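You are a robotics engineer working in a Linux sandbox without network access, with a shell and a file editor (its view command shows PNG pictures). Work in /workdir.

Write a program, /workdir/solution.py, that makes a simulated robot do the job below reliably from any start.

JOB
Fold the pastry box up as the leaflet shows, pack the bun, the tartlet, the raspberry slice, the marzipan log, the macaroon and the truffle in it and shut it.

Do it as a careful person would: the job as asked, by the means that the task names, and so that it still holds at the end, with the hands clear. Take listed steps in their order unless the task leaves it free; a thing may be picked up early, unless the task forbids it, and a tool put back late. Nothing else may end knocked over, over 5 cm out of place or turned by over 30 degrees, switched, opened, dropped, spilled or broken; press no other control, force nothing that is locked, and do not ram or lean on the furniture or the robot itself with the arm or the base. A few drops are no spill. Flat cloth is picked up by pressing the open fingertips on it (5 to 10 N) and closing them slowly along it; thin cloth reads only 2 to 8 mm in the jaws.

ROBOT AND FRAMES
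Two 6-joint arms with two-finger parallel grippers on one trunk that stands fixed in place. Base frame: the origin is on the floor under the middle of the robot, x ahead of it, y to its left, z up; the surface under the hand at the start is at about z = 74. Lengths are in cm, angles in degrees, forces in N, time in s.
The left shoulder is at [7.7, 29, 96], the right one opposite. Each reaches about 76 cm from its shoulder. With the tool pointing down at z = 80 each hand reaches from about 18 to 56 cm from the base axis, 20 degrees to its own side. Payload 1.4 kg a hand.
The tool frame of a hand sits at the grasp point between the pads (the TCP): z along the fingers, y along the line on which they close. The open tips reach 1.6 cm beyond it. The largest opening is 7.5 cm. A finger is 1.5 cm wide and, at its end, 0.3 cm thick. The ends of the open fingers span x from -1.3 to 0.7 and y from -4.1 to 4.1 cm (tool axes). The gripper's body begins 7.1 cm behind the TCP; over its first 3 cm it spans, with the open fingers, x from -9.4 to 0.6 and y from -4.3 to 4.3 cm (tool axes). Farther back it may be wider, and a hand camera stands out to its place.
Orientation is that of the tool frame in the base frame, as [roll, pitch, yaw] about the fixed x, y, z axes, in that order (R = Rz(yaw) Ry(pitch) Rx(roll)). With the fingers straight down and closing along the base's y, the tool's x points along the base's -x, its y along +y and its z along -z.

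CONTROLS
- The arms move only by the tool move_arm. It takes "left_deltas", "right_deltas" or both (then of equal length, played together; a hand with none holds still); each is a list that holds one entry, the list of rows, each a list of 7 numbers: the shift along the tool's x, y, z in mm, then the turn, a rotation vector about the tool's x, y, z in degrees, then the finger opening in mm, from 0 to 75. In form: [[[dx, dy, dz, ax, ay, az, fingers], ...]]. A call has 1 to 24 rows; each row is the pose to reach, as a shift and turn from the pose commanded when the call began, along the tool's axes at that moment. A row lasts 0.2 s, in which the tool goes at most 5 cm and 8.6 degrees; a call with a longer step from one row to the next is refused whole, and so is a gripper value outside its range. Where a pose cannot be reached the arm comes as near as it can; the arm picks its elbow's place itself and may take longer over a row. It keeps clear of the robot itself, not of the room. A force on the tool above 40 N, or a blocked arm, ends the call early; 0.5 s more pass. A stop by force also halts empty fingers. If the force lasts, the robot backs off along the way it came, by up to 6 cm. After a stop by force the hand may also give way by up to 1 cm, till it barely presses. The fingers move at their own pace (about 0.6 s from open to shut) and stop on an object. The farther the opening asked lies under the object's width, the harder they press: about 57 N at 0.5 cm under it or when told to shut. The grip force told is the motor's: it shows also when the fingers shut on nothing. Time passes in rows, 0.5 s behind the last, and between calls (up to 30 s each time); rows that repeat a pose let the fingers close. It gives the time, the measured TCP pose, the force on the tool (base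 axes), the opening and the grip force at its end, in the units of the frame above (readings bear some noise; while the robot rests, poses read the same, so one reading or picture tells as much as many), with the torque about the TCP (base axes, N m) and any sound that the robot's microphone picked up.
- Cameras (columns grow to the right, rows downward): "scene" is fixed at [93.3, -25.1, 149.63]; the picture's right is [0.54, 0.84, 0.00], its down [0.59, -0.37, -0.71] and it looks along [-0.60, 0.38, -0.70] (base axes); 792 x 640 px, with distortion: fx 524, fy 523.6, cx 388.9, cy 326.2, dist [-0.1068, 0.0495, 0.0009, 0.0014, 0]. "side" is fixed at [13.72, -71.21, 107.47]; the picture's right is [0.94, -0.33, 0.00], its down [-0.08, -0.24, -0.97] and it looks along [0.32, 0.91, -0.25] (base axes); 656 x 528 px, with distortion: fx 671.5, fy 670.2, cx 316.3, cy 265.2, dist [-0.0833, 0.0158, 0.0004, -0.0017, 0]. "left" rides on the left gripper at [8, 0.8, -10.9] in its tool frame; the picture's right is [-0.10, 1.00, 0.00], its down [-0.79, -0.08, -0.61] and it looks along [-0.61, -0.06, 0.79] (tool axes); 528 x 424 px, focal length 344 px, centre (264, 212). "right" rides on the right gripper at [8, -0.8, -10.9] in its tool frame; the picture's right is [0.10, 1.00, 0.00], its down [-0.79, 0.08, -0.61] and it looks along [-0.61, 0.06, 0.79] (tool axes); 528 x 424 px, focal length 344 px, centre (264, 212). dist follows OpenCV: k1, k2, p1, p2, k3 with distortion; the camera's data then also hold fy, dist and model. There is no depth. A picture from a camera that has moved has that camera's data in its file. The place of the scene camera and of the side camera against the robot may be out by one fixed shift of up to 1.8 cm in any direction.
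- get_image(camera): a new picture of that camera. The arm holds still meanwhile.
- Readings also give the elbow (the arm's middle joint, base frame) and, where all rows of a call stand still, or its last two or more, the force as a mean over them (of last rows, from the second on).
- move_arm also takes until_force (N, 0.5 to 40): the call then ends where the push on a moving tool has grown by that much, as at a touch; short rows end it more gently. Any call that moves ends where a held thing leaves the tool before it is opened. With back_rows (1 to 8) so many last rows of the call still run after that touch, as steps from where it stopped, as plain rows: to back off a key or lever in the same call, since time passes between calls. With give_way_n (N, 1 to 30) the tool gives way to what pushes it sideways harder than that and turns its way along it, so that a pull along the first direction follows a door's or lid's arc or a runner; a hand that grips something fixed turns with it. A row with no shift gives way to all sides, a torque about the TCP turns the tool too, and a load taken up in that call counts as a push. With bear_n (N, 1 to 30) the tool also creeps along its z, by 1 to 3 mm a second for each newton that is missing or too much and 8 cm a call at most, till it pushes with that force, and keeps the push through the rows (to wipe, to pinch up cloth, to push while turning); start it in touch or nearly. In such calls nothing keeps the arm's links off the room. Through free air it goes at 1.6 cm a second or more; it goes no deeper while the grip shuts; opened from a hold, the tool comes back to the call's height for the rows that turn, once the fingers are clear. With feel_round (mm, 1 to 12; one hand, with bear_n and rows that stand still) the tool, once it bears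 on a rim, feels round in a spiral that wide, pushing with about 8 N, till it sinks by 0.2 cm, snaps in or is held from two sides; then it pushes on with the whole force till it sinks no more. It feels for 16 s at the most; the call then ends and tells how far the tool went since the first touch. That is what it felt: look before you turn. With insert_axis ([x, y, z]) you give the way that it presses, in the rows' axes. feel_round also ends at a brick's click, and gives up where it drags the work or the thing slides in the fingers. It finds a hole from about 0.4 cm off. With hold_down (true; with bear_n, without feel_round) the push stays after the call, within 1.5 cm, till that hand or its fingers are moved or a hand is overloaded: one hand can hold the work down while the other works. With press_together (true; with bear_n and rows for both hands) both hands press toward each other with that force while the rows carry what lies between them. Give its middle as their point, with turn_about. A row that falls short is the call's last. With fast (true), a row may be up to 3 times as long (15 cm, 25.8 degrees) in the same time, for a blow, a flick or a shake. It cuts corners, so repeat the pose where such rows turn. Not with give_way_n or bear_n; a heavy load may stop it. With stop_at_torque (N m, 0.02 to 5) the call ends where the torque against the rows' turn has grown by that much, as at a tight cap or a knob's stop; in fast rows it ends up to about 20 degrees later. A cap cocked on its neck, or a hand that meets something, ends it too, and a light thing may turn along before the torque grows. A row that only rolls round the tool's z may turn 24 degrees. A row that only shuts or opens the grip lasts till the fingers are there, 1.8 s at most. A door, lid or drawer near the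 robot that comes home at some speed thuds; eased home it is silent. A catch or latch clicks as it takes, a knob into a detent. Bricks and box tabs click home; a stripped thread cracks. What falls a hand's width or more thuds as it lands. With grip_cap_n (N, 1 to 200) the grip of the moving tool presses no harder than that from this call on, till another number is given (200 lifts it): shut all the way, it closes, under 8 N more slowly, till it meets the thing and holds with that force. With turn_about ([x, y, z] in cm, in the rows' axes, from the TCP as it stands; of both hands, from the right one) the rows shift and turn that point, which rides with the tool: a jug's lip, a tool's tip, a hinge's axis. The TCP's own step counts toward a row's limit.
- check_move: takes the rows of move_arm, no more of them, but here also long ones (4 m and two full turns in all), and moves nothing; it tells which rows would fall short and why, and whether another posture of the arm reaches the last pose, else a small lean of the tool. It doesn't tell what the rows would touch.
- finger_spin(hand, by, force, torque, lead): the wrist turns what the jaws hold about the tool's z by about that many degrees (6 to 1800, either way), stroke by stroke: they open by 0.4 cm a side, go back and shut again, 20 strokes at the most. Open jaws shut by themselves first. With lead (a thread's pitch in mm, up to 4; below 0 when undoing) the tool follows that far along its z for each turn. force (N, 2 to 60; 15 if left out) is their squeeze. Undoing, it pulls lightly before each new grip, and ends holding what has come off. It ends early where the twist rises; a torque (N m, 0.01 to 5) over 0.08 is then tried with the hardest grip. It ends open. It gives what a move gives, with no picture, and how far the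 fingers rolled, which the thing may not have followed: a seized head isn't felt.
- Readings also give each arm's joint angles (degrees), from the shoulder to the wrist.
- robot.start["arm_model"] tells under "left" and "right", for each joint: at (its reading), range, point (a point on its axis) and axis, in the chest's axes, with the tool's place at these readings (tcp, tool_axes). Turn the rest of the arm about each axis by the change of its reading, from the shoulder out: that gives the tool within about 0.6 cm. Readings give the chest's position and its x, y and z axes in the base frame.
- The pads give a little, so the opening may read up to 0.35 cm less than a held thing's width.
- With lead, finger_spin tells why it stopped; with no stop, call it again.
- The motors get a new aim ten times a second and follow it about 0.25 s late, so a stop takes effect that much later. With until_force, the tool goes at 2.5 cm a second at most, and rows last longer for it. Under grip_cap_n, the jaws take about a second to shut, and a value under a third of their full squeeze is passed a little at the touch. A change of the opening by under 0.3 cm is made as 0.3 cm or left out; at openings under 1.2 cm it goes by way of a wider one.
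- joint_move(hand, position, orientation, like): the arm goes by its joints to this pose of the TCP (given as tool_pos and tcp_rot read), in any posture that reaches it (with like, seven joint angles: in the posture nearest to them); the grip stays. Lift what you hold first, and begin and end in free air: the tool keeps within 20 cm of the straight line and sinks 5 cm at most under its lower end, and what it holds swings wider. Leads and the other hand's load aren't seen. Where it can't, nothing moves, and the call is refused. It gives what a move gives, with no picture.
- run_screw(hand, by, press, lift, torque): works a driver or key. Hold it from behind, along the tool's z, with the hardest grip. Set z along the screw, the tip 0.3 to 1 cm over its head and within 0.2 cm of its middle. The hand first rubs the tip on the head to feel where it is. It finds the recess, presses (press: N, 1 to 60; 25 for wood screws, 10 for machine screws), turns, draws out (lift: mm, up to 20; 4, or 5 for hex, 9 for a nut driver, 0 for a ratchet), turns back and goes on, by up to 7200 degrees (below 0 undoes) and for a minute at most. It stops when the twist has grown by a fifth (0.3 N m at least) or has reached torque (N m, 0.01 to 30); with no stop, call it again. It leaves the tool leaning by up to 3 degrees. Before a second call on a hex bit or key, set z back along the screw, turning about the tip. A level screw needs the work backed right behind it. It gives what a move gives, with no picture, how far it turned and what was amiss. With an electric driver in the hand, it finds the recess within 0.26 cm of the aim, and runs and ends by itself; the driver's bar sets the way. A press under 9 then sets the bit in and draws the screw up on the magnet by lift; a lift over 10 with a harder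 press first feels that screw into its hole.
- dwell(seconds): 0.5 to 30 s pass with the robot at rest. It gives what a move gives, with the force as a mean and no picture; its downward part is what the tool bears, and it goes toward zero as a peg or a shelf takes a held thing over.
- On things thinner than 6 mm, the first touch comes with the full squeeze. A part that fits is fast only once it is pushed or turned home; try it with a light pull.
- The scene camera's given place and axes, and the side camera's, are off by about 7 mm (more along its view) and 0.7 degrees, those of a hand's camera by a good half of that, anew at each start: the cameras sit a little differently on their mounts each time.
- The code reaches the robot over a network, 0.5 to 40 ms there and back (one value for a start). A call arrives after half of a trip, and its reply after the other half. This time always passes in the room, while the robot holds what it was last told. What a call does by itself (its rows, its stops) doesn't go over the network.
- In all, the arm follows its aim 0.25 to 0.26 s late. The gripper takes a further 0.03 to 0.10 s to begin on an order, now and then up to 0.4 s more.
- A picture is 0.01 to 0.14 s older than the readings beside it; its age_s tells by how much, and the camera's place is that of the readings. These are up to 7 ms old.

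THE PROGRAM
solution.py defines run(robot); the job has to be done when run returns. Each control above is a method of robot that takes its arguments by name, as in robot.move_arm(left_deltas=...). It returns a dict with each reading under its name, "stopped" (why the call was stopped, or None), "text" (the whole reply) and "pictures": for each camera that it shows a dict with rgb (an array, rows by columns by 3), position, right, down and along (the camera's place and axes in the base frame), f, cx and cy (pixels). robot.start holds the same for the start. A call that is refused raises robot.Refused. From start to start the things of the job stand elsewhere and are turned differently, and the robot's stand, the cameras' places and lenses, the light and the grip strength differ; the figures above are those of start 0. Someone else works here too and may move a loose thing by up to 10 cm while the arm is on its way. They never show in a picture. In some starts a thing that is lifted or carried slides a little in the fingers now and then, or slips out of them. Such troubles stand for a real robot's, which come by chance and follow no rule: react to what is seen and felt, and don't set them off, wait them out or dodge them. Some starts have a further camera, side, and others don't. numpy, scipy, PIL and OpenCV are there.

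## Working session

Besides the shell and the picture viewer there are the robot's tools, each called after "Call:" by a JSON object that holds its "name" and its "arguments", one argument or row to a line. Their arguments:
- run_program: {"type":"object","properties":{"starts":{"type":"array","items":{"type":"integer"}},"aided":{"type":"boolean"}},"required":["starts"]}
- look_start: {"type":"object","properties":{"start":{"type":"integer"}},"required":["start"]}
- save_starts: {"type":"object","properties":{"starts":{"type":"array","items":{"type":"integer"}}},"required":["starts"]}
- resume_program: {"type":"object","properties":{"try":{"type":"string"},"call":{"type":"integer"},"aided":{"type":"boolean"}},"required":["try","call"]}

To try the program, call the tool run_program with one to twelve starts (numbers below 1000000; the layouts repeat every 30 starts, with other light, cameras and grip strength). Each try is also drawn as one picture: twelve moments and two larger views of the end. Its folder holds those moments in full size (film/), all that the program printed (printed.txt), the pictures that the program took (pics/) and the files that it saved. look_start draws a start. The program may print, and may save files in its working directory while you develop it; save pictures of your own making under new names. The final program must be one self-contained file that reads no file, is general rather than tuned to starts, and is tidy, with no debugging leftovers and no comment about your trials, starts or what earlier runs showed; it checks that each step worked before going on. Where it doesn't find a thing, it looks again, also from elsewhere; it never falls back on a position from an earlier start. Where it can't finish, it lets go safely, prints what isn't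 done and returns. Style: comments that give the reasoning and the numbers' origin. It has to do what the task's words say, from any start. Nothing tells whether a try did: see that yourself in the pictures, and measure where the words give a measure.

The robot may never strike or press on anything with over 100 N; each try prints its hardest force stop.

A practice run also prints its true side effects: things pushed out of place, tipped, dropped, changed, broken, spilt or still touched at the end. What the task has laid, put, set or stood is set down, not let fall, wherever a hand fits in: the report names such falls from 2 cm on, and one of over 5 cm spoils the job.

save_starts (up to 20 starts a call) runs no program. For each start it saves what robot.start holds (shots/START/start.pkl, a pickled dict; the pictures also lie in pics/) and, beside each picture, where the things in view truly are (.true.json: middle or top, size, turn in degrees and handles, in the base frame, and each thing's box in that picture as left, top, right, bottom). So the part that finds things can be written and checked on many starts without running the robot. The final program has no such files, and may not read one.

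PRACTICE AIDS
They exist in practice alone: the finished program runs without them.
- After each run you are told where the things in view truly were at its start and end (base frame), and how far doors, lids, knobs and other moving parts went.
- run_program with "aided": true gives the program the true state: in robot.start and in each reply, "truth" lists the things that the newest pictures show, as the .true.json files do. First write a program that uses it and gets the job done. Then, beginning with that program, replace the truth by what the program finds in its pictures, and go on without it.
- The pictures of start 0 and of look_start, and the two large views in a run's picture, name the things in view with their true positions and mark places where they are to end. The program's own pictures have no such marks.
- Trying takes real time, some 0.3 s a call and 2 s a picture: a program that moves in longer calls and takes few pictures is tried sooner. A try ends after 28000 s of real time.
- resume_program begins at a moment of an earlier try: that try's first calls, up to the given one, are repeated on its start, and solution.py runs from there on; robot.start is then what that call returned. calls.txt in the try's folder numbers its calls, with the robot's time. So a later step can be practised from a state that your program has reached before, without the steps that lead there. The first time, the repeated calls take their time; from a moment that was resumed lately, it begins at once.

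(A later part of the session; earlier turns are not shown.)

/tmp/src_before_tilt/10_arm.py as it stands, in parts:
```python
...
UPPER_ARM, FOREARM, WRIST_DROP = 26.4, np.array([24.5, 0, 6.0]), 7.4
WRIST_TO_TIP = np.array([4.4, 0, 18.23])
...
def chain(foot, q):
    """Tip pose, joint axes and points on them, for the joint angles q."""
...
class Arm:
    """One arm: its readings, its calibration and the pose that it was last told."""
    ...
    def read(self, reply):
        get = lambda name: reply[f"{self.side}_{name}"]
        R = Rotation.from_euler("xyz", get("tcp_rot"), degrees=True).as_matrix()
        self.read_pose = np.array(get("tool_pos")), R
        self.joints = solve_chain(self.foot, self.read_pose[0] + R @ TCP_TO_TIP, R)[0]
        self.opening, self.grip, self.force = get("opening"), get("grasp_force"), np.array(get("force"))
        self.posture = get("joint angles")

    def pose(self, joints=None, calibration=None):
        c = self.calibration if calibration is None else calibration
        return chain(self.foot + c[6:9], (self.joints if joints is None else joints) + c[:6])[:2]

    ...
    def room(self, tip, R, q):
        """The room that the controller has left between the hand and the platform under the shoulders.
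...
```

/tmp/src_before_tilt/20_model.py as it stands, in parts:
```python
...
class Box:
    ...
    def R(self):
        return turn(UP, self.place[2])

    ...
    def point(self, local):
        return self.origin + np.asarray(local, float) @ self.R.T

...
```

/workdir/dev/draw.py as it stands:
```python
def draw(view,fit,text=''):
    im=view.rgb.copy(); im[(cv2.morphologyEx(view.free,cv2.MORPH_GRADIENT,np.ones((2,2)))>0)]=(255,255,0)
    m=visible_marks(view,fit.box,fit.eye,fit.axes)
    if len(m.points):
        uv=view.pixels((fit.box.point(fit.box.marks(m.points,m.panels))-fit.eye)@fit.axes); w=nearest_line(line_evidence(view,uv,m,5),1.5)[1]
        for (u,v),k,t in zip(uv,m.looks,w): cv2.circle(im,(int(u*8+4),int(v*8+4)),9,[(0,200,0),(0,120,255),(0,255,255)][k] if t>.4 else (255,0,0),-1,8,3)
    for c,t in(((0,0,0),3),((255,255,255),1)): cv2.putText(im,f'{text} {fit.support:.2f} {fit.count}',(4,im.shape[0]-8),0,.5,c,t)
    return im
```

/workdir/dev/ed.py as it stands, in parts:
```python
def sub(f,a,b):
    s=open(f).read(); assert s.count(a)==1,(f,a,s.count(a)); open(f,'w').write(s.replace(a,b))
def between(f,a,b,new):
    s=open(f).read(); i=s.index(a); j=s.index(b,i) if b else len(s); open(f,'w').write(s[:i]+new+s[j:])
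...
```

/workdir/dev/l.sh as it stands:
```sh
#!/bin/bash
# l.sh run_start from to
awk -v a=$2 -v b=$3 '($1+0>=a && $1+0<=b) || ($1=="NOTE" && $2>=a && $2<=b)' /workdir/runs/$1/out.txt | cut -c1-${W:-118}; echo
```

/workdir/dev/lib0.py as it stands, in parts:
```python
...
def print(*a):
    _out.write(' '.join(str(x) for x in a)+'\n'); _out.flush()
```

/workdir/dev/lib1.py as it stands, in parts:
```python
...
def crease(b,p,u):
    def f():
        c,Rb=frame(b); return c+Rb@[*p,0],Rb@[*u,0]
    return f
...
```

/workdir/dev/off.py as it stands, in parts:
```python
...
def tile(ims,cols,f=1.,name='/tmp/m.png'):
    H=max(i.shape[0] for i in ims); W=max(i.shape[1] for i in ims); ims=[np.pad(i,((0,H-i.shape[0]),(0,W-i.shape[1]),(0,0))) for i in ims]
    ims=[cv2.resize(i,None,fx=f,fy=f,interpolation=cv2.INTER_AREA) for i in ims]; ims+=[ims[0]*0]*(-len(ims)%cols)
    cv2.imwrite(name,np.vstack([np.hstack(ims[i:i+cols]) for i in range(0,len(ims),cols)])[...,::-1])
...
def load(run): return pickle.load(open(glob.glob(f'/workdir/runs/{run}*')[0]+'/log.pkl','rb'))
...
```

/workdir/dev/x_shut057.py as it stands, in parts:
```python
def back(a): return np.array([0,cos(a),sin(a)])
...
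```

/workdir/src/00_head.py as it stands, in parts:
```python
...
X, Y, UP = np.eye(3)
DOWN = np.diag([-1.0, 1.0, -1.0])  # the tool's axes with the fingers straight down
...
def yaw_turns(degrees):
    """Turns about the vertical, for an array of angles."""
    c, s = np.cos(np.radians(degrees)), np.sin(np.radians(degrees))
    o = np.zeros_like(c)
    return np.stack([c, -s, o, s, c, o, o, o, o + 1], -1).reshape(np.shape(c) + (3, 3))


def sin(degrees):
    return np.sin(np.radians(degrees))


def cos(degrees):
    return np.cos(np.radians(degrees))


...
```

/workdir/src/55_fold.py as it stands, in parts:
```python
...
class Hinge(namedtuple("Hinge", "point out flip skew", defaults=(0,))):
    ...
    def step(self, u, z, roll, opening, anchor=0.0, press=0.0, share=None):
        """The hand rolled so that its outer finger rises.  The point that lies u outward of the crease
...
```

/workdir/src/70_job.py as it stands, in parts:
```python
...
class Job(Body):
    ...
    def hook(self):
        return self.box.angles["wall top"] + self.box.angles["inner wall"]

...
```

```bash
cd /workdir; for r in 081_start38 081_start43 082_start60; do grep -B9 ">> [0-9]* lock_front" runs/$r/out.txt | grep ">> .*hold_down" | head -1; done
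```

```text
>> 346 hold_down left (-1, 0, 2, 28)
>> 418 hold_down left (-1, 0, 2, 28)
>> 380 hold_down left (-1, 0, 2, 28)
```

Call:
{"name": "resume_program", "arguments": {
  "try": "082_start66",
  "call": 333,
  "aided": true
}}

```text
start 66: the program ran to its end; ended at 913 s after 26 calls; force stops 0; side effects: gift is still touched; picture: runs/085_start66/film.png
truly, at the start (base frame, cm): pastry box middle [38.5, 13.4, 74.1], turned -102.0 degrees; bun middle [57.1, -29.4, 75.8], turned 174.0 degrees; pastry box inside top [38.6, 13.4, 74.3], turned -102.0 degrees; tartlet middle [47.6, -28.4, 75.6], turned 174.0 degrees; raspberry slice middle [58.0, -20.9, 75.7], turned 174.0 degrees; marzipan log middle [48.4, -20.0, 75.9], turned 174.0 degrees; macaroon middle [58.8, -12.4, 75.9], turned 174.0 degrees; truffle middle [49.2, -11.5, 75.9], turned 174.0 degrees; pastry box right front ear middle [25.6, 4.3, 74.1], turned to -0.0 degrees (shut 90.0, open 0.0); pastry box right side middle [36.1, 2.1, 74.1], turned to 0.0 degrees (shut 90.0, open 0.0); pastry box front wall middle [28.1, 15.5, 74.1], turned to -0.0 degrees (shut 90.0, open 0.0); pastry box wall top middle [25.4, 16.1, 74.1], turned to -0.0 degrees (shut 90.0, open 0.0); pastry box inner wall middle [22.8, 16.6, 74.1], turned to 0.0 degrees (shut 90.0, open 0.0); pastry box right back ear middle [46.4, 0.0, 74.1], turned to 0.0 degrees (shut 90.0, open 0.0); pastry box left front ear middle [30.3, 26.9, 74.1], turned to -0.0 degrees (shut 90.0, open 0.0); pastry box back wall middle [48.8, 11.3, 74.1], turned to -0.0 degrees (shut 90.0, open 0.0)
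truly, at the end (base frame, cm): pastry box middle [40.2, 21.6, 74.1], turned 3.0 degrees; bun middle [57.1, -29.4, 75.8], turned 174.0 degrees; pastry box inside top [40.2, 21.8, 74.3], turned 3.0 degrees; tartlet middle [47.6, -28.4, 75.6], turned 174.0 degrees; raspberry slice middle [58.0, -20.9, 75.7], turned 174.0 degrees; marzipan log middle [48.4, -20.0, 75.9], turned 174.0 degrees; macaroon middle [58.8, -12.4, 75.9], turned 174.0 degrees; truffle middle [49.2, -11.5, 75.9], turned 174.0 degrees; pastry box wall top middle [40.5, 13.8, 79.0], turned to 80.8 degrees (shut 90.0, open 0.0); pastry box inner wall middle [40.5, 14.1, 76.7], turned to 98.3 degrees (shut 90.0, open 0.0); pastry box front wall middle [40.5, 13.4, 76.6], turned to 89.5 degrees (shut 90.0, open 0.0); pastry box left back ear middle [33.3, 29.1, 76.6], turned to 89.7 degrees (shut 90.0, open 0.0); pastry box left front ear middle [34.3, 13.5, 76.6], turned to 89.6 degrees (shut 90.0, open 0.0); pastry box left side middle [31.0, 21.2, 76.6], turned to 88.7 degrees (shut 90.0, open 0.0); pastry box back wall middle [39.7, 32.2, 74.1], turned to 0.1 degrees (shut 90.0, open 0.0); pastry box right front ear middle [46.8, 14.1, 76.6], turned to 89.6 degrees (shut 90.0, open 0.0)
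truly, parts that move: pastry box right front ear turns from 90 (shut) to 0 (open) degrees: -0 at the start, -5.7 to 149.3 on the way, 89.6 at the end; pastry box right side turns from 90 (shut) to 0 (open) degrees: 0 at the start, 0 to 138.5 on the way, 81.8 at the end; pastry box front wall turns from 90 (shut) to 0 (open) degrees: -0 at the start, -2.7 to 90.8 on the way, 89.5 at the end; pastry box wall top turns from 90 (shut) to 0 (open) degrees: -0 at the start, -0.3 to 106.4 on the way, 80.8 at the end; pastry box inner wall turns from 90 (shut) to 0 (open) degrees: 0 at the start, -3.2 to 109.2 on the way, 98.3 at the end; pastry box right back ear turns from 90 (shut) to 0 (open) degrees: 0 at the start, -5.9 to 152.6 on the way, 90.2 at the end; pastry box left front ear turns from 90 (shut) to 0 (open) degrees: -0 at the start, -7.4 to 149 on the way, 89.6 at the end; pastry box back wall turns from 90 (shut) to 0 (open) degrees: -0 at the start, -1 to 5.9 on the way, 0.1 at the end
```

```bash
cd /workdir; grep -v "^   NOTE.*left the tool" runs/085_start66/out.txt | sed -n 8,34p | cut -c1-150; bash dev/l.sh 082_start70 200 234 | cut -c1-220; sed -n 1,200p src/50_plan.py
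```

```text
341 r 0.4,-9.4,4.36 z29,39 o7.50 g0 f-2,-3,2
342 r 0.6,-6.3,6.16 z30,48 o7.50 g0 f1,-4,3 F=88 T=58 rFE=95 lFE=94
343 r 0.5,-6.5,5.76 z30,48 o6.70 g2 f-1,-3,0
344 r -0.1,-5.9,3.53 z29,27 o5.42 g0 f-1,-4,4 F=91 T=87.1 I=8 rFE=98 lS=89 lFE=98
345 r -0.2,-6.0,2.66 z28,18 o4.83 g1 f-2,-4,5 T=98.5 I=15 rFE=95 lS=91 lFE=94
346 r -0.8,-6.0,3.13 z28,34 o6.01 g1 f1,2,0 F=86 T=92.6 I=6 rFE=89 lS=89 lFE=89
347 r -0.9,-5.9,2.86 z27,26 o5.35 g1 f-2,-4,2 F=88 T=97.0 I=10 rFE=91 lS=90 lFE=91
348 r -1.0,-5.9,2.03 z27,16 o4.81 g1 f-1,-5,6 I=27
349 r -1.0,-6.2,0.61 z27,3 o3.93 g4 f0,-0,0 I=42 rFE=90 lFE=90
350 l -2.2,2.7,-0.27 z-0,-27 o0.00 g40 f1,-0,19
350 r -1.2,-6.0,0.45 z27,4 o3.93 g3 f-4,-11,7
351 r -1.0,-6.6,0.72 z26,1 o3.21 g2 f1,1,1 I=54
352 l -2.3,2.5,-0.27 z-1,-27 o0.00 g40 f-1,1,19
352 r -1.2,-6.5,0.49 z26,1 o3.21 g2 f-5,-11,10
353 r -1.2,-6.8,0.48 z27,1 o2.62 g16 f-4,-8,10 F=90 I=61
354 r -0.9,-7.8,0.80 z28,-1 o0.84 g40 f-0,0,-1 T=71.0 I=109.2 lS=88 @37.9,20.8,2.3 t0
355 r -0.9,-7.8,0.80 z28,-1 o0.84 g39 f-0,0,0
356 r -1.0,-7.9,0.62 z28,-1 o0.84 g39 f-4,-6,6
357 r -1.0,-7.8,0.65 z28,-1 o0.84 g40 f-9,-12,3
358 r -0.1,-7.5,6.65 z30,30 o0.00 g41 f2,4,-1 T=79.7 I=99.3
   NOTE 359 heard: click, click
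359 r -0.3,-7.5,6.44 z30,30 o0.00 g41 f-1,-1,-1 T=80.8 I=98.3
!! GiveUp once
END 359 912.9
200 l -9.4,-3.7,17.07 z13,4 o0.00 g43 f3,-1,1
202 l -2.0,9.5,17.20 z1,-12 o0.00 g43 f-5,-4,-2
203 l -1.0,10.4,16.99 z1,-14 o0.00 g44 f-2,-1,-1
205 l -10.0,2.5,13.31 z1,-4 o3.41 g0 f-1,1,1
206 l -9.3,-0.4,7.71 z2,-0 o3.41 g0 f-0,1,1
208 l -9.4,-0.3,6.63 z2,-0 o3.41 g0 f-0,-1,2
209 l -9.4,-0.3,6.52 z1,-0 o3.41 g0 f4,2,-1
210 l -9.4,-0.1,2.68 z2,0 o0.21 g56 f-0,0,2 lS=88 @36.5,27.3,-1.2 t0
211 l -9.4,0.0,2.68 z2,-0 o0.21 g56 f-1,-2,4 @36.4,28.2,-4.2 t0
212 l -9.8,0.0,7.71 z2,-0 o3.02 g0 f-1,-0,-2 lS=82
213 l -12.1,-9.0,22.08 z11,7 o0.00 g42 f-1,1,-1
215 l -5.0,5.7,19.00 z0,-8 o0.00 g42 f-6,-2,-2
216 l -2.0,10.3,17.03 z1,-14 o0.00 g42 f-4,-2,-0
218 l -13.4,16.2,21.64 z-0,-0 o0.00 g42 f0,0,-0
219 r 0.4,-20.5,9.37 z30,40 o4.49 g0 f0,-0,2
   NOTE 221 right hand out of reach, approached as far as the arm can: row 3 (row 3: the arm would meet the robot's bo
221 r 0.2,-20.5,5.52 z30,40 o4.49 g0 f1,-0,1
   NOTE 222 right hand out of reach, approached as far as the arm can: row 5 (row 5: the arm would meet the robot's bo
222 r 0.2,-20.5,5.51 z30,40 o6.49 g0 f1,1,-0
   NOTE 223 right hand out of reach, approached as far as the arm can: row 5 (row 5: the arm would meet the robot's bo
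223 r 0.1,-20.7,5.61 z30,40 o7.49 g0 f1,2,-2
224 r -2.6,-24.1,11.26 z18,21 o7.49 g0 f1,-0,-4
225 r -2.6,-24.2,11.36 z18,21 o7.49 g0 f2,5,-1
226 r -2.5,-24.1,11.36 z18,21 o7.49 g0 f1,1,0
227 r -6.4,-74.5,21.78 z0,-0 o0.00 g41 f1,-2,0
228 l -13.8,-13.4,22.49 z13,4 o0.00 g42 f1,1,1
230 l -3.1,-1.1,19.08 z-2,-7 o0.00 g42 f-2,-1,-1
231 l 0.9,2.6,16.97 z-3,-13 o0.00 g42 f-2,-1,-1
233 l -13.2,16.2,21.65 z0,-0 o0.00 g42 f2,2,0
234 r 0.5,-20.6,9.44 z30,40 o4.49 g0 f1,-0,2

# -------------------------------------------------------------------------- a place for each step

# No one place of the box suits every fold, and the table has little room to spare.  So each step
# names its needs: for a hand, the poses (in the box's frame) of each way in which it could be done.
Need = namedtuple("Need", "arm ways")
COMFORT = np.array([6.0, 1.5, 2.0])     # to spare: degrees in the joints, cm to obstacles, cm to the table's edge
HOME = np.array([37, 22, 0])            # the place that suits most steps; staying near it saves moves


def margins(arm, step, places):
    turns = yaw_turns(places[:, 2])
    return arm.margin(np.c_[places[:, :2], np.full(len(places), TABLE)] + turns @ step.tip, turns @ step.R)


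def hand_points(arm, step):
    """The hand's outermost points: fingertips, finger roots and plates, camera."""
    half = step.opening / 2
    points = [(x, sign * (half + y), z) for x, y, z in ((0, 0.3, 0), (0, 1.4, -3.5), (0, 2.8, -8), (-9.4, 2.8, -7)) for sign in (1, -1)]
    return step.tip + np.array(points + [arm.camera_place + 2.5 * X]) @ step.R.T


def box_comfort(ground, box, places):
    room = ground.room_for(places, box.marks()[MARK_KIND == CUT][::4])
    return room / COMFORT[1], (places[:, 0] - 7 - ground.edge) / COMFORT[2]


def comfort(ground, box, places, needs):
    """How well each place suits the needs (1 is well, 0 is barely), and the best way for each need."""
    total, chosen = np.minimum(np.minimum(*box_comfort(ground, box, places)), 1.8), []
    for arm, ways in needs:
        scores = []
        for steps in ways.values():
            score = np.where(total > -1.5, 3.0, -2)
            for step in steps:
                live = np.flatnonzero(score > -1.5)
                parts = [score[live], margins(arm, step, places[live]) / COMFORT[0],
                         ground.room_for(places[live], hand_points(arm, step)) / COMFORT[1] + 0.5]
                if step.force is not None and step.force[2] < -5:     # a press needs the table under it
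                    parts.append((places[live, 0] + (yaw_turns(places[live, 2]) @ step.at)[:, 0] - ground.edge) / COMFORT[2])
                score[live] = np.min(parts, 0)
            scores.append(score)
        # Ways are listed best first; a later one has to be clearly easier.
        preferred = np.argmax(np.minimum(scores, 1) - 0.02 * np.arange(len(ways))[:, None], 0)
        total = np.minimum(total, np.max(scores, 0))
        chosen.append([list(ways)[k] for k in preferred])
    return total, chosen


def plan_slide(ground, box, arm, grips, needs):
    """The place that suits the needs best, and the grip and the path that take the box there."""
    axes = [np.arange(box.place[k] - (box.place[k] - low) // 1, high) for k, low, high in ((0, 22, 56), (1, 0, 46))]
    axes.append(box.place[2] + np.arange(-129, 130, 3))
    places = grid(*axes)
    index = np.arange(len(places)).reshape([len(axis) for axis in axes])
    start = np.abs(places - box.place).sum(1).argmin()
    room, support = box_comfort(ground, box, places)
    toll = 1 + 10 * np.clip(1.5 - room, 0, 10) ** 2 + 4 * np.clip(-2 - support, 0, 10) ** 2
    a, b = (np.concatenate([np.moveaxis(index, k, 0)[part].ravel() for k in range(3)]) for part in (slice(-1), slice(1, None)))

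    routes = []
    for step in grips:
        dear = toll + 10 * np.clip(4 - margins(arm, step, places), 0, 30) ** 2
        graph = coo_matrix(((dear[a] + dear[b]) / 2, (a, b)), shape=(len(places),) * 2)
        routes.append((*dijkstra(graph, directed=False, indices=start, return_predecessors=True), dear))
    costs = np.array([cost + dear[start] for cost, _, dear in routes])
    goals = np.flatnonzero((room > -0.5) & (support > -0.5) & (costs.min(0) < costs.min() + 6000))
    if not len(goals):
        return -np.inf, None, None
    worth = comfort(ground, box, places[goals], needs)[0]
    best = np.argmax(np.minimum(worth, 1.1) - 0.1 * np.log1p(costs.min(0)[goals] / 30) - costs.min(0)[goals] / 1000 - np.linalg.norm((places[goals] - HOME) / [40, 40, 100], axis=1))
    choice = costs[:, goals[best]].argmin()
    path = [goals[best]]
    while path[-1] != start:
        path.append(routes[choice][1][path[-1]])
    # A running mean takes the stairs out of the grid's path.
    path = places[path[::-1]]
    padded = np.pad(path, ((2, 4), (0, 0)), "edge")
    return worth[best], choice, np.mean([padded[k:k + len(path) + 2] for k in range(5)], 0)
```

```bash
cd /workdir; cat > /tmp/a.py <<'E'
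exec(open('/workdir/dev/off.py').read())
log=load('082_start70'); L={e[0]:e for e in log}
for n in (219,221,222): print(L[n][3]['text'][:900]); print()
A=Arm('right',L[221][3]); print(A.joints, A.pose()); tip,R=A.pose(); q=A.joints
wrist=tip-R@WRIST_TO_TIP; print('wrist',wrist,'cam',tip+R@A.camera_place,'room',A.room(tip,R,q),[tip+R@[-4.4,y,-10] for y in(4,-4)], chain(A.foot,q)[3])
E
python /tmp/a.py; grep -h "would meet\|out of reach" runs/0[78]*/out.txt | cut -c1-30 | wc -l;  grep -l "would meet" runs/0[78]*/out.txt; ls runs/082_start70 runs/082_start70/film
```

```text
t: 596.7
left_tool_pos: [24.15, 46.09, 97.63]
left_tcp_rot: [-177.1, -3.4, -139.7]
left_force: [-0.5, -0.4, -1.0]
left_wrist_torque: [0.01, -0.03, -0.03]
left_opening: 0.0
left_grasp_force: 41.9
left_joint angles: [-43.0, 6.3, 0.0, 99.5, 77.7, 87.2, -2.6]
left_elbow: [9.59, 33.29, 122.2]
right_tool_pos: [31.99, 9.64, 87.71]
right_tcp_rot: [120.5, 19.0, 151.6]
right_force: [0.1, -0.3, 2.3]
right_wrist_torque: [-0.12, 0.05, 0.02]
right_opening: 4.49
right_grasp_force: 0.3
right_joint angles: [52.2, 21.0, 0.0, 135.1, -37.5, 91.2, 68.9]
right_elbow: [13.01, -20.91, 120.6]
right joints allow a turn about the tool's z of: [40.0, -190.0]
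chest position: [-0.01, -0.01, 96.0]
chest axes: [[1.0, 0.0, 0.0], [0.0, 1.0, 0.0], [0.0, 0.0, 1.0]]

t: 597.9
left_tool_pos: [24.15, 46.09, 97.63]
left_tcp_rot: [-177.1, -3.4, -139.7]
left_force: [-0.2, -0.8, -1.1]
left_wrist_torque: [-0.01, -0.05, 0.0]
left_opening: 0.0
left_grasp_force: 41.9
left_joint angles: [-43.0, 6.3, 0.0, 99.5, 77.7, 87.2, -2.6]
left_elbow: [9.59, 33.29, 122.2]
right_tool_pos: [31.83, 9.72, 83.83]
right_tcp_rot: [120.3, 18.9, 151.7]
right_force: [0.6, -0.4, 0.8]
right_wrist_torque: [-0.03, 0.01, 0.0]
right_opening: 4.49
right_grasp_force: 0.0
right_joint angles: [52.5, 29.4, 0.0, 136.4, -47.3, 91.4, 69.1]
right_elbow: [15.1, -18.11, 119.01]
right hand out of reach, approached as far as the arm can: row 3 (row 3: the arm would meet the robot's body; short by 2.4 cm and 0.0 degrees)
right joints allow a turn about the tool's z of: [40.0, -190.0]
chest position: [-0.01, -0.01, 96.0]
chest axes: [[1.0, 0.0, 0.0], [0.0, 1.0, 0.0], [0.0, 0.0, 1.0]]

t: 599.4
left_tool_pos: [24.15, 46.09, 97.63]
left_tcp_rot: [-177.1, -3.4, -139.7]
left_force: [0.2, -0.4, -1.6]
left_wrist_torque: [0.0, -0.04, -0.03]
left_opening: 0.0
left_grasp_force: 41.7
left_joint angles: [-43.0, 6.3, 0.0, 99.5, 77.7, 87.2, -2.6]
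left_elbow: [9.59, 33.29, 122.2]
right_tool_pos: [31.78, 9.67, 83.82]
right_tcp_rot: [120.2, 19.0, 151.6]
right_force: [0.8, 1.1, -0.3]
right_wrist_torque: [-0.02, 0.01, 0.01]
right_opening: 6.49
right_grasp_force: 0.0
right_joint angles: [52.5, 29.4, 0.0, 136.7, -47.6, 91.4, 69.0]
right_elbow: [15.1, -18.11, 119.01]
right hand out of reach, approached as far as the arm can: row 5 (row 5: the arm would meet the robot's body; short by 1.0 cm and 0.0 degrees)
right joints allow a turn about the tool's z of: [40.0, -190.0]
chest position: [-0.01, -0.01, 96.0]
chest axes: [[1.0, 0.0, 0.0], [0.0, 1.0, 0.0], [0.0, 0.0, 1.0]]

[  52.44   29.37   46.39 -137.24   -1.28  -69.07] (array([32.72, 10.81, 83.07]), array([[-0.83, -0.01,  0.55],
       [ 0.45,  0.58,  0.68],
       [-0.32,  0.82, -0.48]]))
wrist [26.3  -3.61 93.19] cam [19.11  5.39 85.81] room -0.8890172155461187 [array([30.82,  4.32, 92.53]), array([30.88, -0.3 , 86.  ])] [[  6.   -30.    95.99]
 [  7.22 -28.41  95.99]
 [ 15.11 -18.15 119.  ]
 [ 22.33  -8.76  96.73]
 [ 26.3   -3.61  93.19]
 [ 26.3   -3.61  93.19]]
22
runs/073_start48/out.txt
runs/082_start70/out.txt
runs/082_start70:
calls.txt
film
film.png
log.pkl
marks.pkl
out.txt
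pics
printed.txt
solution.py

runs/082_start70/film:
00_0s.png
01_44s.png
02_80s.png
03_118s.png
04_148s.png
05_207s.png
06_264s.png
07_369s.png
08_474s.png
09_668s.png
10_786s.png
11_876s.png
```

```bash
cd /workdir; grep ">> " runs/082_start70/out.txt | sed -n '1,8p;30,62p' | cut -c1-200; cat src/45_ground.py; grep -h ">> .* cal right\|>> .* cal left" runs/08[12]*/out.txt | cut -d' ' -f4- | cut -c1-90
```

```text
>> mis [0.6 1.3 0.6 0.9 0.7 1.1 0.4 0.5]
>> mis [0.7 1.1 0.5 0.6 0.8 0.9 0.2 0.9 0.6]
>> mis [0.7 1.1 0.5 0.6 0.8 0.9 0.2 0.9 0.6]
>> mis [0.7 1.1 0.5 0.6 0.8 0.9 0.2 0.9 0.6]
>> 21 cal left True [-0.2  0.1  0.6 -4.   2.6 -0.3 -0.4 -2.3  0.4]
>> bearings [ 42.45  23.69 -88.22] [ 0.85 -1.61 -0.22] edge 18.5
>> 25 pinch_up H-9,0f1 5 0
>> 45 look @42.6,23.7,-88 err 0.2,-0.0,0.9 lS=19/20 s0.90
>> 172 fold_ear left back ear 1
>> 180 fold_ear left front ear 1
>> 188 fold_ear right front ear -1
>> 204 look @36.2,27.3,-1 err 0.1,0.0,0.8 rFE=94/88 rBE=91/90 lFE=87/88 lBE=91/90 s0.93
>> comfort -0.18
>> plan 1.11
>> 204 slide H-9,0f1 [36. 28. -4.] 5
>> 217 look @36.6,28.2,-4 err 0.2,0.0,0.3 rFE=94/88 s0.89
>> 218 scoop_hook (Hinge(point=(np.float64(-9.15), np.float64(0.0), np.float64(0.0)), out=(-1, 0, 0), flip=1, skew=0), np.float64(88.52570423324535)) (-1, 0, -11.2, 24) (-1, 30)
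>> Trouble in approach the right hand fell short of a pose
>> Trouble in scoop_hook the right hand fell short of a pose
>> 232 look @36.6,28.1,-4 err 0.1,-0.0,0.3 T=-0/-0 rFE=94/88 s0.88
>> 233 scoop_hook (Hinge(point=(np.float64(-9.15), np.float64(0.0), np.float64(0.0)), out=(-1, 0, 0), flip=1, skew=0), np.float64(88.52570423324535)) (-1, 0, -11.2, 24) (-1, 30)
>> Trouble in approach the right hand fell short of a pose
>> Trouble in scoop_hook the right hand fell short of a pose
>> 247 look @36.6,28.1,-4 err 0.1,-0.1,0.3 T=-0/-0 rFE=94/88 s0.85
>> 248 scoop_hook (Hinge(point=(np.float64(-9.15), np.float64(0.0), np.float64(0.0)), out=(-1, 0, 0), flip=1, skew=0), np.float64(88.52570423324535)) (-1, 0, -11.2, 24) (-1, 30)
>> Trouble in approach the right hand fell short of a pose
>> Trouble in scoop_hook the right hand fell short of a pose
>> 262 look @36.6,28.1,-4 err 0.1,-0.1,0.1 T=0/-0 rFE=94/88 s0.86
>> 263 scoop_hook (Hinge(point=(np.float64(-9.15), np.float64(0.0), np.float64(0.0)), out=(-1, 0, 0), flip=1, skew=0), np.float64(88.52570423324535)) (-1, 0, -11.2, 24) (-1, 30)
>> Trouble in approach the right hand fell short of a pose
>> Trouble in scoop_hook the right hand fell short of a pose
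>> 276 look @36.6,28.1,-4 err 0.2,-0.0,0.3 T=0/-0 rFE=94/88 s0.88
>> 277 scoop_hook (Hinge(point=(np.float64(-9.15), np.float64(0.0), np.float64(0.0)), out=(-1, 0, 0), flip=1, skew=0), np.float64(88.52570423324535)) (-1, 0, -11.2, 24) (-1, 30)
>> Trouble in approach the right hand fell short of a pose
>> Trouble in scoop_hook the right hand fell short of a pose
>> 289 look @36.6,28.1,-4 err 0.1,-0.1,0.4 T=-0/-0 rFE=94/88 s0.86
>> 290 scoop_hook (Hinge(point=(np.float64(-9.15), np.float64(0.0), np.float64(0.0)), out=(-1, 0, 0), flip=1, skew=0), np.float64(88.52570423324535)) (-1, 0, -11.2, 24) (-1, 30)
>> Trouble in approach the right hand fell short of a pose
>> Trouble in scoop_hook the right hand fell short of a pose
>> 304 look @36.6,28.1,-4 err 0.1,-0.0,0.3 T=0/-0 rFE=94/88 s0.89
>> 305 scoop_hook (Hinge(point=(np.float64(-9.15), np.float64(0.0), np.float64(0.0)), out=(-1, 0, 0), flip=1, skew=0), np.float64(88.52570423324535)) (-1, 0, -11.2, 24) (-1, 30)
# ---------------------------------------------------------------------------------- the free table

class Ground:
    """Where the table is bare, from pictures of the scene camera with the arms in different places."""
    CELL = 0.5
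    XS, YS = np.arange(5, 90, CELL), np.arange(-45, 80, CELL)

    def __init__(self, views, box):
        cells = grid(self.XS, self.YS, [TABLE]).reshape(len(self.XS), len(self.YS), 3)
        under = ray_hits(1e4 * UP, (cells.reshape(-1, 3) - box.origin) @ box.R, *placements(box.angles))
        off_blank = self.distance(np.isfinite(under.min(0)).reshape(cells.shape[:2]))
        seen, bare, dark = np.any([self.classify(view, cells, off_blank) for view in views], 0)
        blank = off_blank < 1.3
        # The near edge runs across the robot's front, and the blank lies on the table.
        firm = self.shape(bare | blank & seen, cv2.MORPH_OPEN, 1.5)[:, (self.YS > 0) & (self.YS < 55)]
        firsts = [self.XS[column.argmax()] for column in firm.T if column.any()]
        self.edge = min(np.percentile(firsts, 20), box.point(box.marks())[:, 0].min() + 5)

        # A hidden cell is taken to be like the nearest one seen.  Slivers of table colour are no room,
        # and specks such as knots in the wood are no obstacles.
        nearest = tuple(distance_transform_edt(~seen, return_distances=False, return_indices=True))
        free = self.shape(bare[nearest] | blank, cv2.MORPH_OPEN, 1.5)
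        labels = cv2.connectedComponents(np.uint8(free), connectivity=4)[1]
        free = self.shape(labels == labels.flat[off_blank.argmin()], cv2.MORPH_CLOSE, 1)
        # The board is the one broad dark patch.  A hand may pass over it, but not over what else there is.
        # The box may overhang the near edge, where all but the board is the floor or the robot itself.
        board = (dark & ~bare)[nearest] & ~free & (self.XS > self.edge + 2)[:, None]
        by_board = self.distance(self.shape(self.shape(board, cv2.MORPH_CLOSE, 3), cv2.MORPH_OPEN, 6)) < 5
        free |= (self.XS < self.edge + 14)[:, None] & ~by_board
        self.room = [self.distance(~clear) - self.distance(clear) for clear in (free, free | by_board)]

    def distance(self, mask):
        return distance_transform_edt(~mask) * self.CELL

    def shape(self, mask, how, radius):
        disc = cv2.getStructuringElement(cv2.MORPH_ELLIPSE, (int(2 * radius / self.CELL) + 1,) * 2)
        return cv2.morphologyEx(np.uint8(mask), how, disc) > 0

    def classify(self, view, cells, off_blank):
        """The cells seen, those bare, and those of dark wood.  The table's colour drifts with the glare,
        so it is learnt round the blank and followed outward."""
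        uv = view.project(cells)
        seen = sample(view.free, uv) > 0.9
        colour = np.stack([sample(view.tan, uv), sample(cv2.blur(view.light, (3, 3)), uv)], -1)
        expected = np.median(colour[seen & (off_blank > 1.3) & (off_blank < 4)], 0)
        spread = lambda a: cv2.GaussianBlur(a, (0, 0), 7 / self.CELL).reshape(a.shape)
        for reach in (4, 7, 10, 14, 18, 24, 30, 40):
            tan, light = np.moveaxis(colour - expected, -1, 0)
            # The leaflet is 0.15 bluer than the table; shade makes the table a little redder as well as darker.
            bare = seen & (abs(tan + 0.15 * light) < 0.055) & (light > -0.4) & (light < 0.2)
            trusted = np.float32(bare & (off_blank > 1.3) & (off_blank < reach))[..., None]
            expected = (spread(colour * trusted) + 1e-3 * expected) / (spread(trusted) + 1e-3)
        return seen, bare, seen & (tan > 0.08) & (light < -0.45)

    def room_for(self, places, points):
        """How near, at each place of the box, these points of its frame come to an obstacle (below 0
        inside one).  The pastries on their board are 3 cm high, and the leaflet leans back."""
        room = np.full(len(places), np.inf)
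        c, s = cos(places[:, 2]), sin(places[:, 2])
        for x, y, z in points:
            i = np.clip((places[:, 0] + c * x - s * y - self.XS[0]) / self.CELL + 0.5, 0, len(self.XS) - 1).astype(int)
            k = np.clip((places[:, 1] + s * x + c * y - self.YS[0]) / self.CELL + 0.5, 0, len(self.YS) - 1).astype(int)
            room = np.minimum(room, self.room[int(z > 3.3)][i, k] + 0.2 * max(z, 0))
        return room


left True [ 0.1 -0.4  1.5 -0.5 -1.3  2.8  1.   1.3  0.2]
right True [-0.6 -0.   0.1 -0.6 -0.7  1.9 -0.5  1.2 -0.1]
left True [-0.  -0.4  1.3 -1.6 -1.3 -0.9  0.7 -0.6  0.4]
right True [-0.6  0.4 -0.1  3.8 -1.6  3.4  1.4 -0.1 -0.2]
left True [-0.1 -0.7  0.5  1.6  2.5 -5.   0.1 -0.7 -0.3]
right True [ 0.4  0.2  0.2  0.6 -2.8  2.4 -0.4  0.8 -0.1]
left True [-0.1  0.   0.7 -4.2  2.6 -0.3 -0.2 -0.1  0.4]
right False [0. 0. 0. 0. 0. 0. 0. 0. 0.]
right False [0. 0. 0. 0. 0. 0. 0. 0. 0.]
right False [0. 0. 0. 0. 0. 0. 0. 0. 0.]
left True [-0.1  0.2  0.9  1.6  2.2  2.1 -0.2  0.5  0.2]
right True [-0.1  0.3  0.1  3.   0.2 -1.1  0.1  0.5 -0.1]
left True [-0.  -0.1  0.9 -0.6 -1.6  0.2 -0.4 -1.4  0.2]
right True [-0.6  0.3  0.1 -0.2 -1.6  1.9 -1.5 -1.2 -0.1]
left True [ 0.   0.   0.5  3.7 -0.7 -2.7  1.6 -0.8 -0.1]
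right True [-0.4  0.  -0.2  3.5 -2.5  0.7  0.1 -0.1 -0.2]
left True [ 0.1 -0.7  1.4 -4.9 -1.5 -1.7 -0.9 -0.2  0.3]
right True [-0.7  0.2  0.4 -2.5 -0.7  1.  -1.2 -0.3  0.3]
left True [ 0.  -0.   1.1 -0.5  0.5 -1.2  0.5 -0.5  0.1]
right True [-0.7  0.1  0.3 -0.5 -0.7  1.6 -0.4  0.1 -0. ]
left True [-0.1 -0.5  1.4 -2.   1.5 -3.5  0.1 -1.9  0.4]
right True [-0.3  0.2  0.1 -2.7 -1.1 -0.2 -1.4 -1.1  0. ]
left True [ 0.1 -0.9  0.6 -0.9  1.4  0.8 -0.1  0.7 -0.3]
right True [-0.1  0.3  0.  -0.7 -0.2  4.1 -0.4  0.8  0.1]
left True [ 0.  -0.4  1.1 -0.9  1.  -2.2  0.3 -1.1  0.3]
right True [-1.1 -0.1  0.3 -2.   1.9  0.8 -1.2 -0.9 -0.2]
left True [-0.  -0.7  0.9  2.4  3.3 -3.8  0.6 -1.2 -0.2]
right True [-0.5 -0.2  0.   2.1  2.5  3.2  0.3 -0.7 -0.3]
left True [-0.  -0.4  1.1  0.3  2.4 -1.1  1.1 -0.   0. ]
right True [ 0.1  0.1  0.6 -0.  -0.7  0.   0.8  0.6  0. ]
left True [-0.  -0.4  1.2 -1.2  3.2 -1.1  0.3 -0.7  0.3]
right True [-0.1  0.2  0.1 -0.3 -1.   0.4  0.   0.3 -0. ]
left True [ 0.1 -0.6  1.  -0.4  0.6  1.5  1.1  0.6  0.1]
right True [ 0.2 -0.   0.7  1.1 -3.5  7.4  0.3  1.6 -0.5]
left True [ 0.1 -0.  -0.6 -3.6 -1.2  0.1 -1.   0.3 -0. ]
right True [-0.5 -0.2  0.2  1.9 -2.3  0.4  0.5  0.5 -0.2]
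left True [ 0.1 -0.2  1.   1.3 -2.   6.  -1.   0.4  0. ]
right True [-1.   0.2  0.5 -1.6 -1.1 -0.1 -3.6 -0.1  0.2]
left True [-0.  -0.5  0.7 -1.6  2.1  0.5 -0.1 -0.8 -0.1]
right True [-0.1  0.3 -0.2  2.  -0.7  2.2  0.9 -0.2 -0.2]
left True [-0.2  0.1  0.6 -4.   2.6 -0.3 -0.4 -2.3  0.4]
right True [-0.5  0.6  0.4  5.9 -1.9  1.2  2.8 -0.9 -0.4]
left True [ 0.1 -0.2  0.6 -2.7  1.1 -4.6 -1.1  1.1  0.2]
right True [ 0.1 -0.3  0.3 -2.  -1.5  0.4 -1.2  1.8  0.1]
left True [ 0.1 -0.3  1.5 -0.1 -1.8  0.3 -0.3 -0.2  0.3]
right True [-1.1 -0.1  0.3  3.4 -1.  -1.4 -0.5  0.1 -0.7]
left True [-0.  -0.4  0.7 -3.8  0.3 -2.3 -0.4  0.9  0.1]
right True [-0.5  0.2  0.5 -0.4 -1.1  2.8  0.3  1.6 -0.1]
left True [ 0.  -0.4  0.8  0.1 -0.1  2.6  0.3 -0.3 -0.1]
right True [-0.6 -0.4  0.6 -1.3 -0.5 -1.9 -1.1 -0.4 -0.1]
```

View /workdir/runs/082_start70/film/09_668s.png

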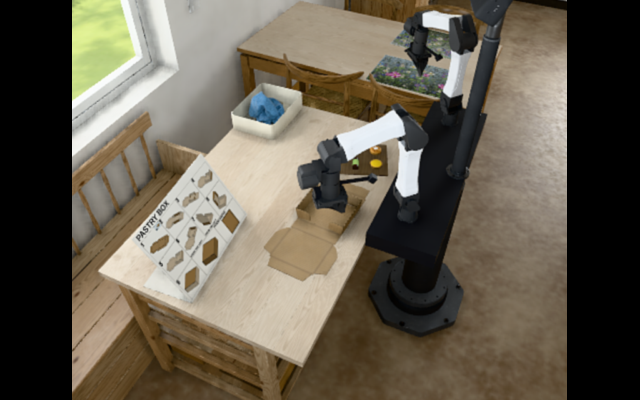

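```bash
cd /workdir; grep -n "yaw_turns" src/*.py | cut -c1-170; cat > /tmp/e.py <<'E'
exec(open('/workdir/dev/ed.py').read())
between(H,'def yaw_turns','def sin(','''def turns(axis, degrees):
    """Turns about a unit axis, for an array of angles."""
    x, y, z = axis
    K, angle = np.array([[0, -z, y], [z, 0, -x], [-y, x, 0]]), np.radians(degrees)[..., None, None]
    return np.eye(3) + np.sin(angle) * K + (1 - np.cos(angle)) * (K @ K)


''')
E
cat dev/ed.py
```

```text
src/00_head.py:44:def yaw_turns(degrees):
src/10_arm.py:47:    M = yaw_turns(-turret) @ R @ DOWN
src/50_plan.py:11:    turns = yaw_turns(places[:, 2])
src/50_plan.py:39:                    parts.append((places[live, 0] + (yaw_turns(places[live, 2]) @ step.at)[:, 0] - ground.edge) / COMFORT[2])
src/60_pastry.py:64:    ring, sight = PASTRIES[name].ring @ yaw_turns(-places[:, 3]), (places[:, None, :3] - view.eye) * [1, 1, 0]
src/60_pastry.py:79:    pixels = [ring_round(view, name, places)] + [view.project(places[:, None, :3] + p @ yaw_turns(-places[:, 3])) for p in points]
def sub(f,a,b):
    s=open(f).read(); assert s.count(a)==1,(f,a,s.count(a)); open(f,'w').write(s.replace(a,b))
def between(f,a,b,new):
    s=open(f).read(); i=s.index(a); j=s.index(b,i) if b else len(s); open(f,'w').write(s[:i]+new+s[j:])
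H,A,M,V,C,G,P,F,K,J=['/workdir/src/'+n+'.py' for n in '00_head 10_arm 20_model 30_vision 40_calibrate 45_ground 50_plan 55_fold 60_pastry 70_job'.split()]
```

```bash
cd /workdir; sed -i 's/def turns(axis/def rotations(axis/' /tmp/e.py; cat >> /tmp/e.py <<'E'
for f in (A,P,K):
    s=open(f).read(); open(f,'w').write(s.replace('yaw_turns(','rotations(UP, '))
between(A,'def chain(','def solve_chain','''def chain(foot, q):
    """Tip pose, joint axes and points on them, for the joint angles q (arrays of them, too)."""
    turret, *pitches, sway, spin = np.moveaxis(q, -1, 0)
    R = rotations(UP, turret)
    p = foot + R @ (2 * X)
    axes, points = [UP], [foot]
    for angle, link in zip(pitches, (UPPER_ARM * UP, FOREARM, -WRIST_DROP * UP)):
        axes.append(R[..., 1])
        points.append(p)
        R = R @ rotations(Y, angle)
        p = p + R @ link
    axes.append(R[..., 0])
    R = R @ rotations(X, sway)
    axes.append(R[..., 2])
    R = R @ rotations(UP, spin) @ DOWN
    return p + R @ WRIST_TO_TIP, R, axes, points + [p, p]


''')
between(A,'    def room(self','        return np.min([np.minimum(np.hypot','''    def room(self, q):
        """The room that the controller, going by the readings, has left between the hand and the platform
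        under the shoulders.  The balls are those that match the answers of check_move."""
        tip, R, _, joints = chain(self.foot, q)
        balls = [(joints[3], 7), (joints[4], 7), (tip + R @ self.camera_place, 5)] + [(tip + R @ [-4.4, y, -10], 6) for y in (4, -4)]
''')
sub(A,'self.room(tip, R, q)','self.room(q)')
sub(A,'torque = np.cross(axes, at - points) @ step.force / 100','torque = np.cross(axes, at - np.array(points)) @ step.force / 100')
sub(F,'''    # The hook drags the ears inward as it comes over them; easing off once lets them spring back.  It
    # pushes back with 1 N for every 5.5 degrees that it is bent from where it rests.
''','''    # The push on the hook helps to hold the wall up, so the outer tip pushes lightly: each degree past
    # upright levers the ears 8 degrees inward, under the hook.  Easing off once lets them spring back.
    # The hook pushes back with 1 N for every 5.5 degrees that it is bent from where it rests.
''')
sub(F,'''The front ones are to lean
# on the front wall, and the back ones must not overhang the back wall's crease.''','''They come to rest square: one
# that overhangs the crease of the front or back wall would be lifted by that wall as it rises.''')
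E
python /tmp/e.py; grep -n "moment" src/*.py | cut -c1-150; grep -n "chain(" src/*.py dev/xlib.py dev/wrap.py| cut -c1-170; cat > /tmp/a.py <<'E'
exec(open('/workdir/dev/off.py').read())
log=load('082_start70'); L={e[0]:e for e in log}
A=Arm('right',L[221][3]); print(A.joints, A.pose(), A.room(A.joints), A.room(np.tile(A.joints,(3,1))))
t=time.time(); [A.pose() for _ in range(1000)]; print(time.time()-t)
q=np.tile(A.joints,(130000,1)); t=time.time(); A.room(q); print(time.time()-t)
E
python /tmp/a.py
```

```text
src/10_arm.py:21:# A pose to reach with an opening in cm, and the force (acting at a point) and moment that the hand
src/10_arm.py:23:Step = namedtuple("Step", "tip R opening force at moment", defaults=(None, None, None))
src/10_arm.py:147:            if step.moment is not None:
src/10_arm.py:148:                torque = torque + axes @ step.moment
src/10_arm.py:191:        """A stop sets both arms' commands to where the hands were at that moment."""
src/20_model.py:139:                    None if step.at is None else self.point(step.at), turned(step.moment))
src/10_arm.py:26:def chain(foot, q):
src/10_arm.py:44:def solve_chain(foot, tip, R):
src/10_arm.py:79:        self.joints = solve_chain(self.foot, self.read_pose[0] + R @ TCP_TO_TIP, R)[0]
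src/10_arm.py:85:        return chain(self.foot + c[6:9], (self.joints if joints is None else joints) + c[:6])[:2]
src/10_arm.py:94:        tip, R, _, joints = chain(self.foot + self.calibration[6:9], self.joints + self.calibration[:6])
src/10_arm.py:102:        q, stretch = solve_chain(self.foot + self.calibration[6:9], tip, R)
src/10_arm.py:114:        tip, R, _, joints = chain(self.foot, q)
src/10_arm.py:144:            _, _, axes, points = chain(self.foot + self.calibration[6:9], q + self.calibration[:6])
src/10_arm.py:153:        tip, R = chain(self.foot, np.clip(q, RANGE[0] + 0.5, RANGE[1] - 0.5))[:2]
src/10_arm.py:167:        in_range = lambda p, R: self.tcp_pose(solve_chain(self.foot, p + R @ TCP_TO_TIP, R)[0])
[  52.44   29.37   46.39 -137.24   -1.28  -69.07] (array([32.72, 10.81, 83.07]), array([[-0.83, -0.01,  0.55],
       [ 0.45,  0.58,  0.68],
       [-0.32,  0.82, -0.48]])) -0.8890172155461187 [-0.89 -0.89 -0.89]
0.09592580795288086
0.24797582626342773
```

```bash
cd /workdir; sed -n 128,146p src/20_model.py; cat > /tmp/e.py <<'E'
exec(open('/workdir/dev/ed.py').read())
between(A,'# A pose to reach with','def chain','''# A pose to reach with an opening in cm, and the force that the hand is to exert there, acting at a point.
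Step = namedtuple("Step", "tip R opening force at", defaults=(None, None))


''')
sub(A,'''            if step.moment is not None:
                torque = torque + axes @ step.moment
''','')
sub(M,', turned(step.moment))',')')
E
python /tmp/e.py; python dev/build2.py x11 082_start70:ears
```

```text
    def point(self, local):
        return self.origin + np.asarray(local, float) @ self.R.T

    def holds(self, points, half=(9.15, 8.15)):
        """Whether points lie over the base."""
        return (abs((points - self.origin) @ self.R)[..., :2] < half).all(-1)

    def step(self, step):
        """A step given in the box's frame, in the base frame."""
        turned = lambda v: None if v is None else self.R @ v
        return Step(self.point(step.tip), self.R @ step.R, step.opening, turned(step.force),
                    None if step.at is None else self.point(step.at), turned(step.moment))

    def marks(self, points=MARK_POINT, panels=MARK_PANEL):
        """Points of the flat blank, where the folds have taken them (in the box's frame)."""
        turns, shifts = placements(self.angles)
        return np.einsum("nij,nj->ni", turns[panels], points) + shifts[panels]


resume 082_start70 204 203 ['get_image']
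```

Call:
{"name": "resume_program", "arguments": {
  "try": "082_start70",
  "call": 204,
  "aided": true
}}

```text
start 70: the program ran to its end; ended at 905 s after 139 calls; force stops 0; side effects: none; picture: runs/086_start70/film.png
truly, at the start (base frame, cm): pastry box middle [41.6, 25.3, 74.1], turned -88.0 degrees; bun middle [31.9, -11.0, 75.8], turned 112.0 degrees; pastry box inside top [41.8, 25.3, 74.3], turned -88.0 degrees; tartlet middle [28.4, -2.1, 75.6], turned 112.0 degrees; raspberry slice middle [39.8, -7.9, 75.7], turned 112.0 degrees; marzipan log middle [36.3, 1.1, 75.9], turned 112.0 degrees; macaroon middle [47.7, -4.7, 75.9], turned 112.0 degrees; truffle middle [44.2, 4.2, 75.9], turned 112.0 degrees; pastry board middle [38.0, -3.4, 74.4], turned 112.0 degrees; pastry box right side middle [41.9, 13.7, 74.1], turned to 0.0 degrees (shut 90.0, open 0.0); pastry box front wall middle [31.0, 25.0, 74.1], turned to -0.0 degrees (shut 90.0, open 0.0); pastry box right front ear middle [31.2, 13.4, 74.1], turned to -0.0 degrees (shut 90.0, open 0.0); pastry box wall top middle [28.3, 24.9, 74.1], turned to -0.0 degrees (shut 90.0, open 0.0); pastry box inner wall middle [25.6, 24.8, 74.1], turned to 0.0 degrees (shut 90.0, open 0.0); pastry box back wall middle [52.2, 25.6, 74.1], turned to -0.0 degrees (shut 90.0, open 0.0); pastry box right back ear middle [52.4, 14.1, 74.1], turned to 0.0 degrees (shut 90.0, open 0.0)
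truly, at the end (base frame, cm): pastry box middle [36.7, 24.4, 74.1], turned 8.0 degrees; bun middle [31.8, -11.2, 75.8], turned 111.0 degrees; pastry box inside top [36.7, 24.6, 74.3], turned 8.0 degrees; tartlet middle [28.4, -2.2, 75.6], turned 111.0 degrees; raspberry slice middle [39.8, -8.1, 75.7], turned 111.0 degrees; marzipan log middle [36.3, 0.8, 75.9], turned 111.0 degrees; macaroon middle [47.7, -5.1, 75.9], turned 111.0 degrees; truffle middle [44.3, 3.9, 75.9], turned 111.0 degrees; pastry box wall top middle [37.8, 16.6, 79.0], turned to 80.5 degrees (shut 90.0, open 0.0); pastry box left front ear middle [31.6, 15.7, 76.6], turned to 89.6 degrees (shut 90.0, open 0.0); pastry box front wall middle [37.9, 16.3, 76.6], turned to 89.5 degrees (shut 90.0, open 0.0); pastry box inner wall middle [37.8, 17.0, 76.7], turned to 98.5 degrees (shut 90.0, open 0.0); pastry box right front ear middle [44.0, 17.5, 76.6], turned to 89.6 degrees (shut 90.0, open 0.0); pastry board middle [38.1, -3.7, 74.4], turned 111.0 degrees; pastry box left side middle [27.6, 23.1, 76.6], turned to 88.7 degrees (shut 90.0, open 0.0); pastry box right side middle [45.8, 25.7, 76.6], turned to 88.7 degrees (shut 90.0, open 0.0)
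truly, parts that move: pastry box right side turns from 90 (shut) to 0 (open) degrees: 0 at the start, 0 to 138.3 on the way, 88.7 at the end; pastry box front wall turns from 90 (shut) to 0 (open) degrees: -0 at the start, -1.6 to 91.5 on the way, 89.5 at the end; pastry box right front ear turns from 90 (shut) to 0 (open) degrees: -0 at the start, -5.4 to 149.2 on the way, 89.6 at the end; pastry box wall top turns from 90 (shut) to 0 (open) degrees: -0 at the start, -0.1 to 107 on the way, 80.5 at the end; pastry box inner wall turns from 90 (shut) to 0 (open) degrees: 0 at the start, -3.1 to 109.6 on the way, 98.5 at the end; pastry box back wall turns from 90 (shut) to 0 (open) degrees: -0 at the start, -0.1 to 4.7 on the way, 0.1 at the end; pastry box right back ear turns from 90 (shut) to 0 (open) degrees: 0 at the start, -5.6 to 152.5 on the way, 90 at the end; pastry box left side turns from 90 (shut) to 0 (open) degrees: 0 at the start, 0 to 139 on the way, 88.7 at the end
```

```bash
cd /workdir; python dev/sum.py 086 70 | cut -c1-1500; grep ">> plan\|>> comfort\|>> .* slide\|scoop_hook" runs/086_start70/out.txt | cut -c1-220
```

```text
#### 086_start70 204:slide(36,28,-7) →rFE=82/88,lFE=82/88; 219:scoop →T=43,rFE=82/88,lFE=82/88; 244:overfold →T=63,rFE=82/88; 
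 [hook 258] 258:slide(37,23,8) →; 275:lift →F=23,T=62,I=0; 294:raise →F=47,T=61,I=-0,rFE=82/88,lFE=82/88; 314:lock click →F=91,T=73/80,I=101; 
 [front 343] END 343 None
>> comfort -0.18
>> plan 1.11
>> 204 slide H-9,0f1 [36. 28. -7.] 6
>> comfort 0.45
>> 219 scoop_hook (Hinge(point=(np.float64(-9.15), np.float64(0.0), np.float64(0.0)), out=(-1, 0, 0), flip=1, skew=0), np.float64(88.52570423324535)) (-1, 0, -11.2, 24) (-1, 0)
>> comfort -1.56
>> plan 1.11
>> 258 slide H-9,0f1 [37. 23.  8.] 14
>> comfort 0.50
>> comfort 0.50
>> plan 1.16
>> comfort 0.50
>> plan 1.20
```

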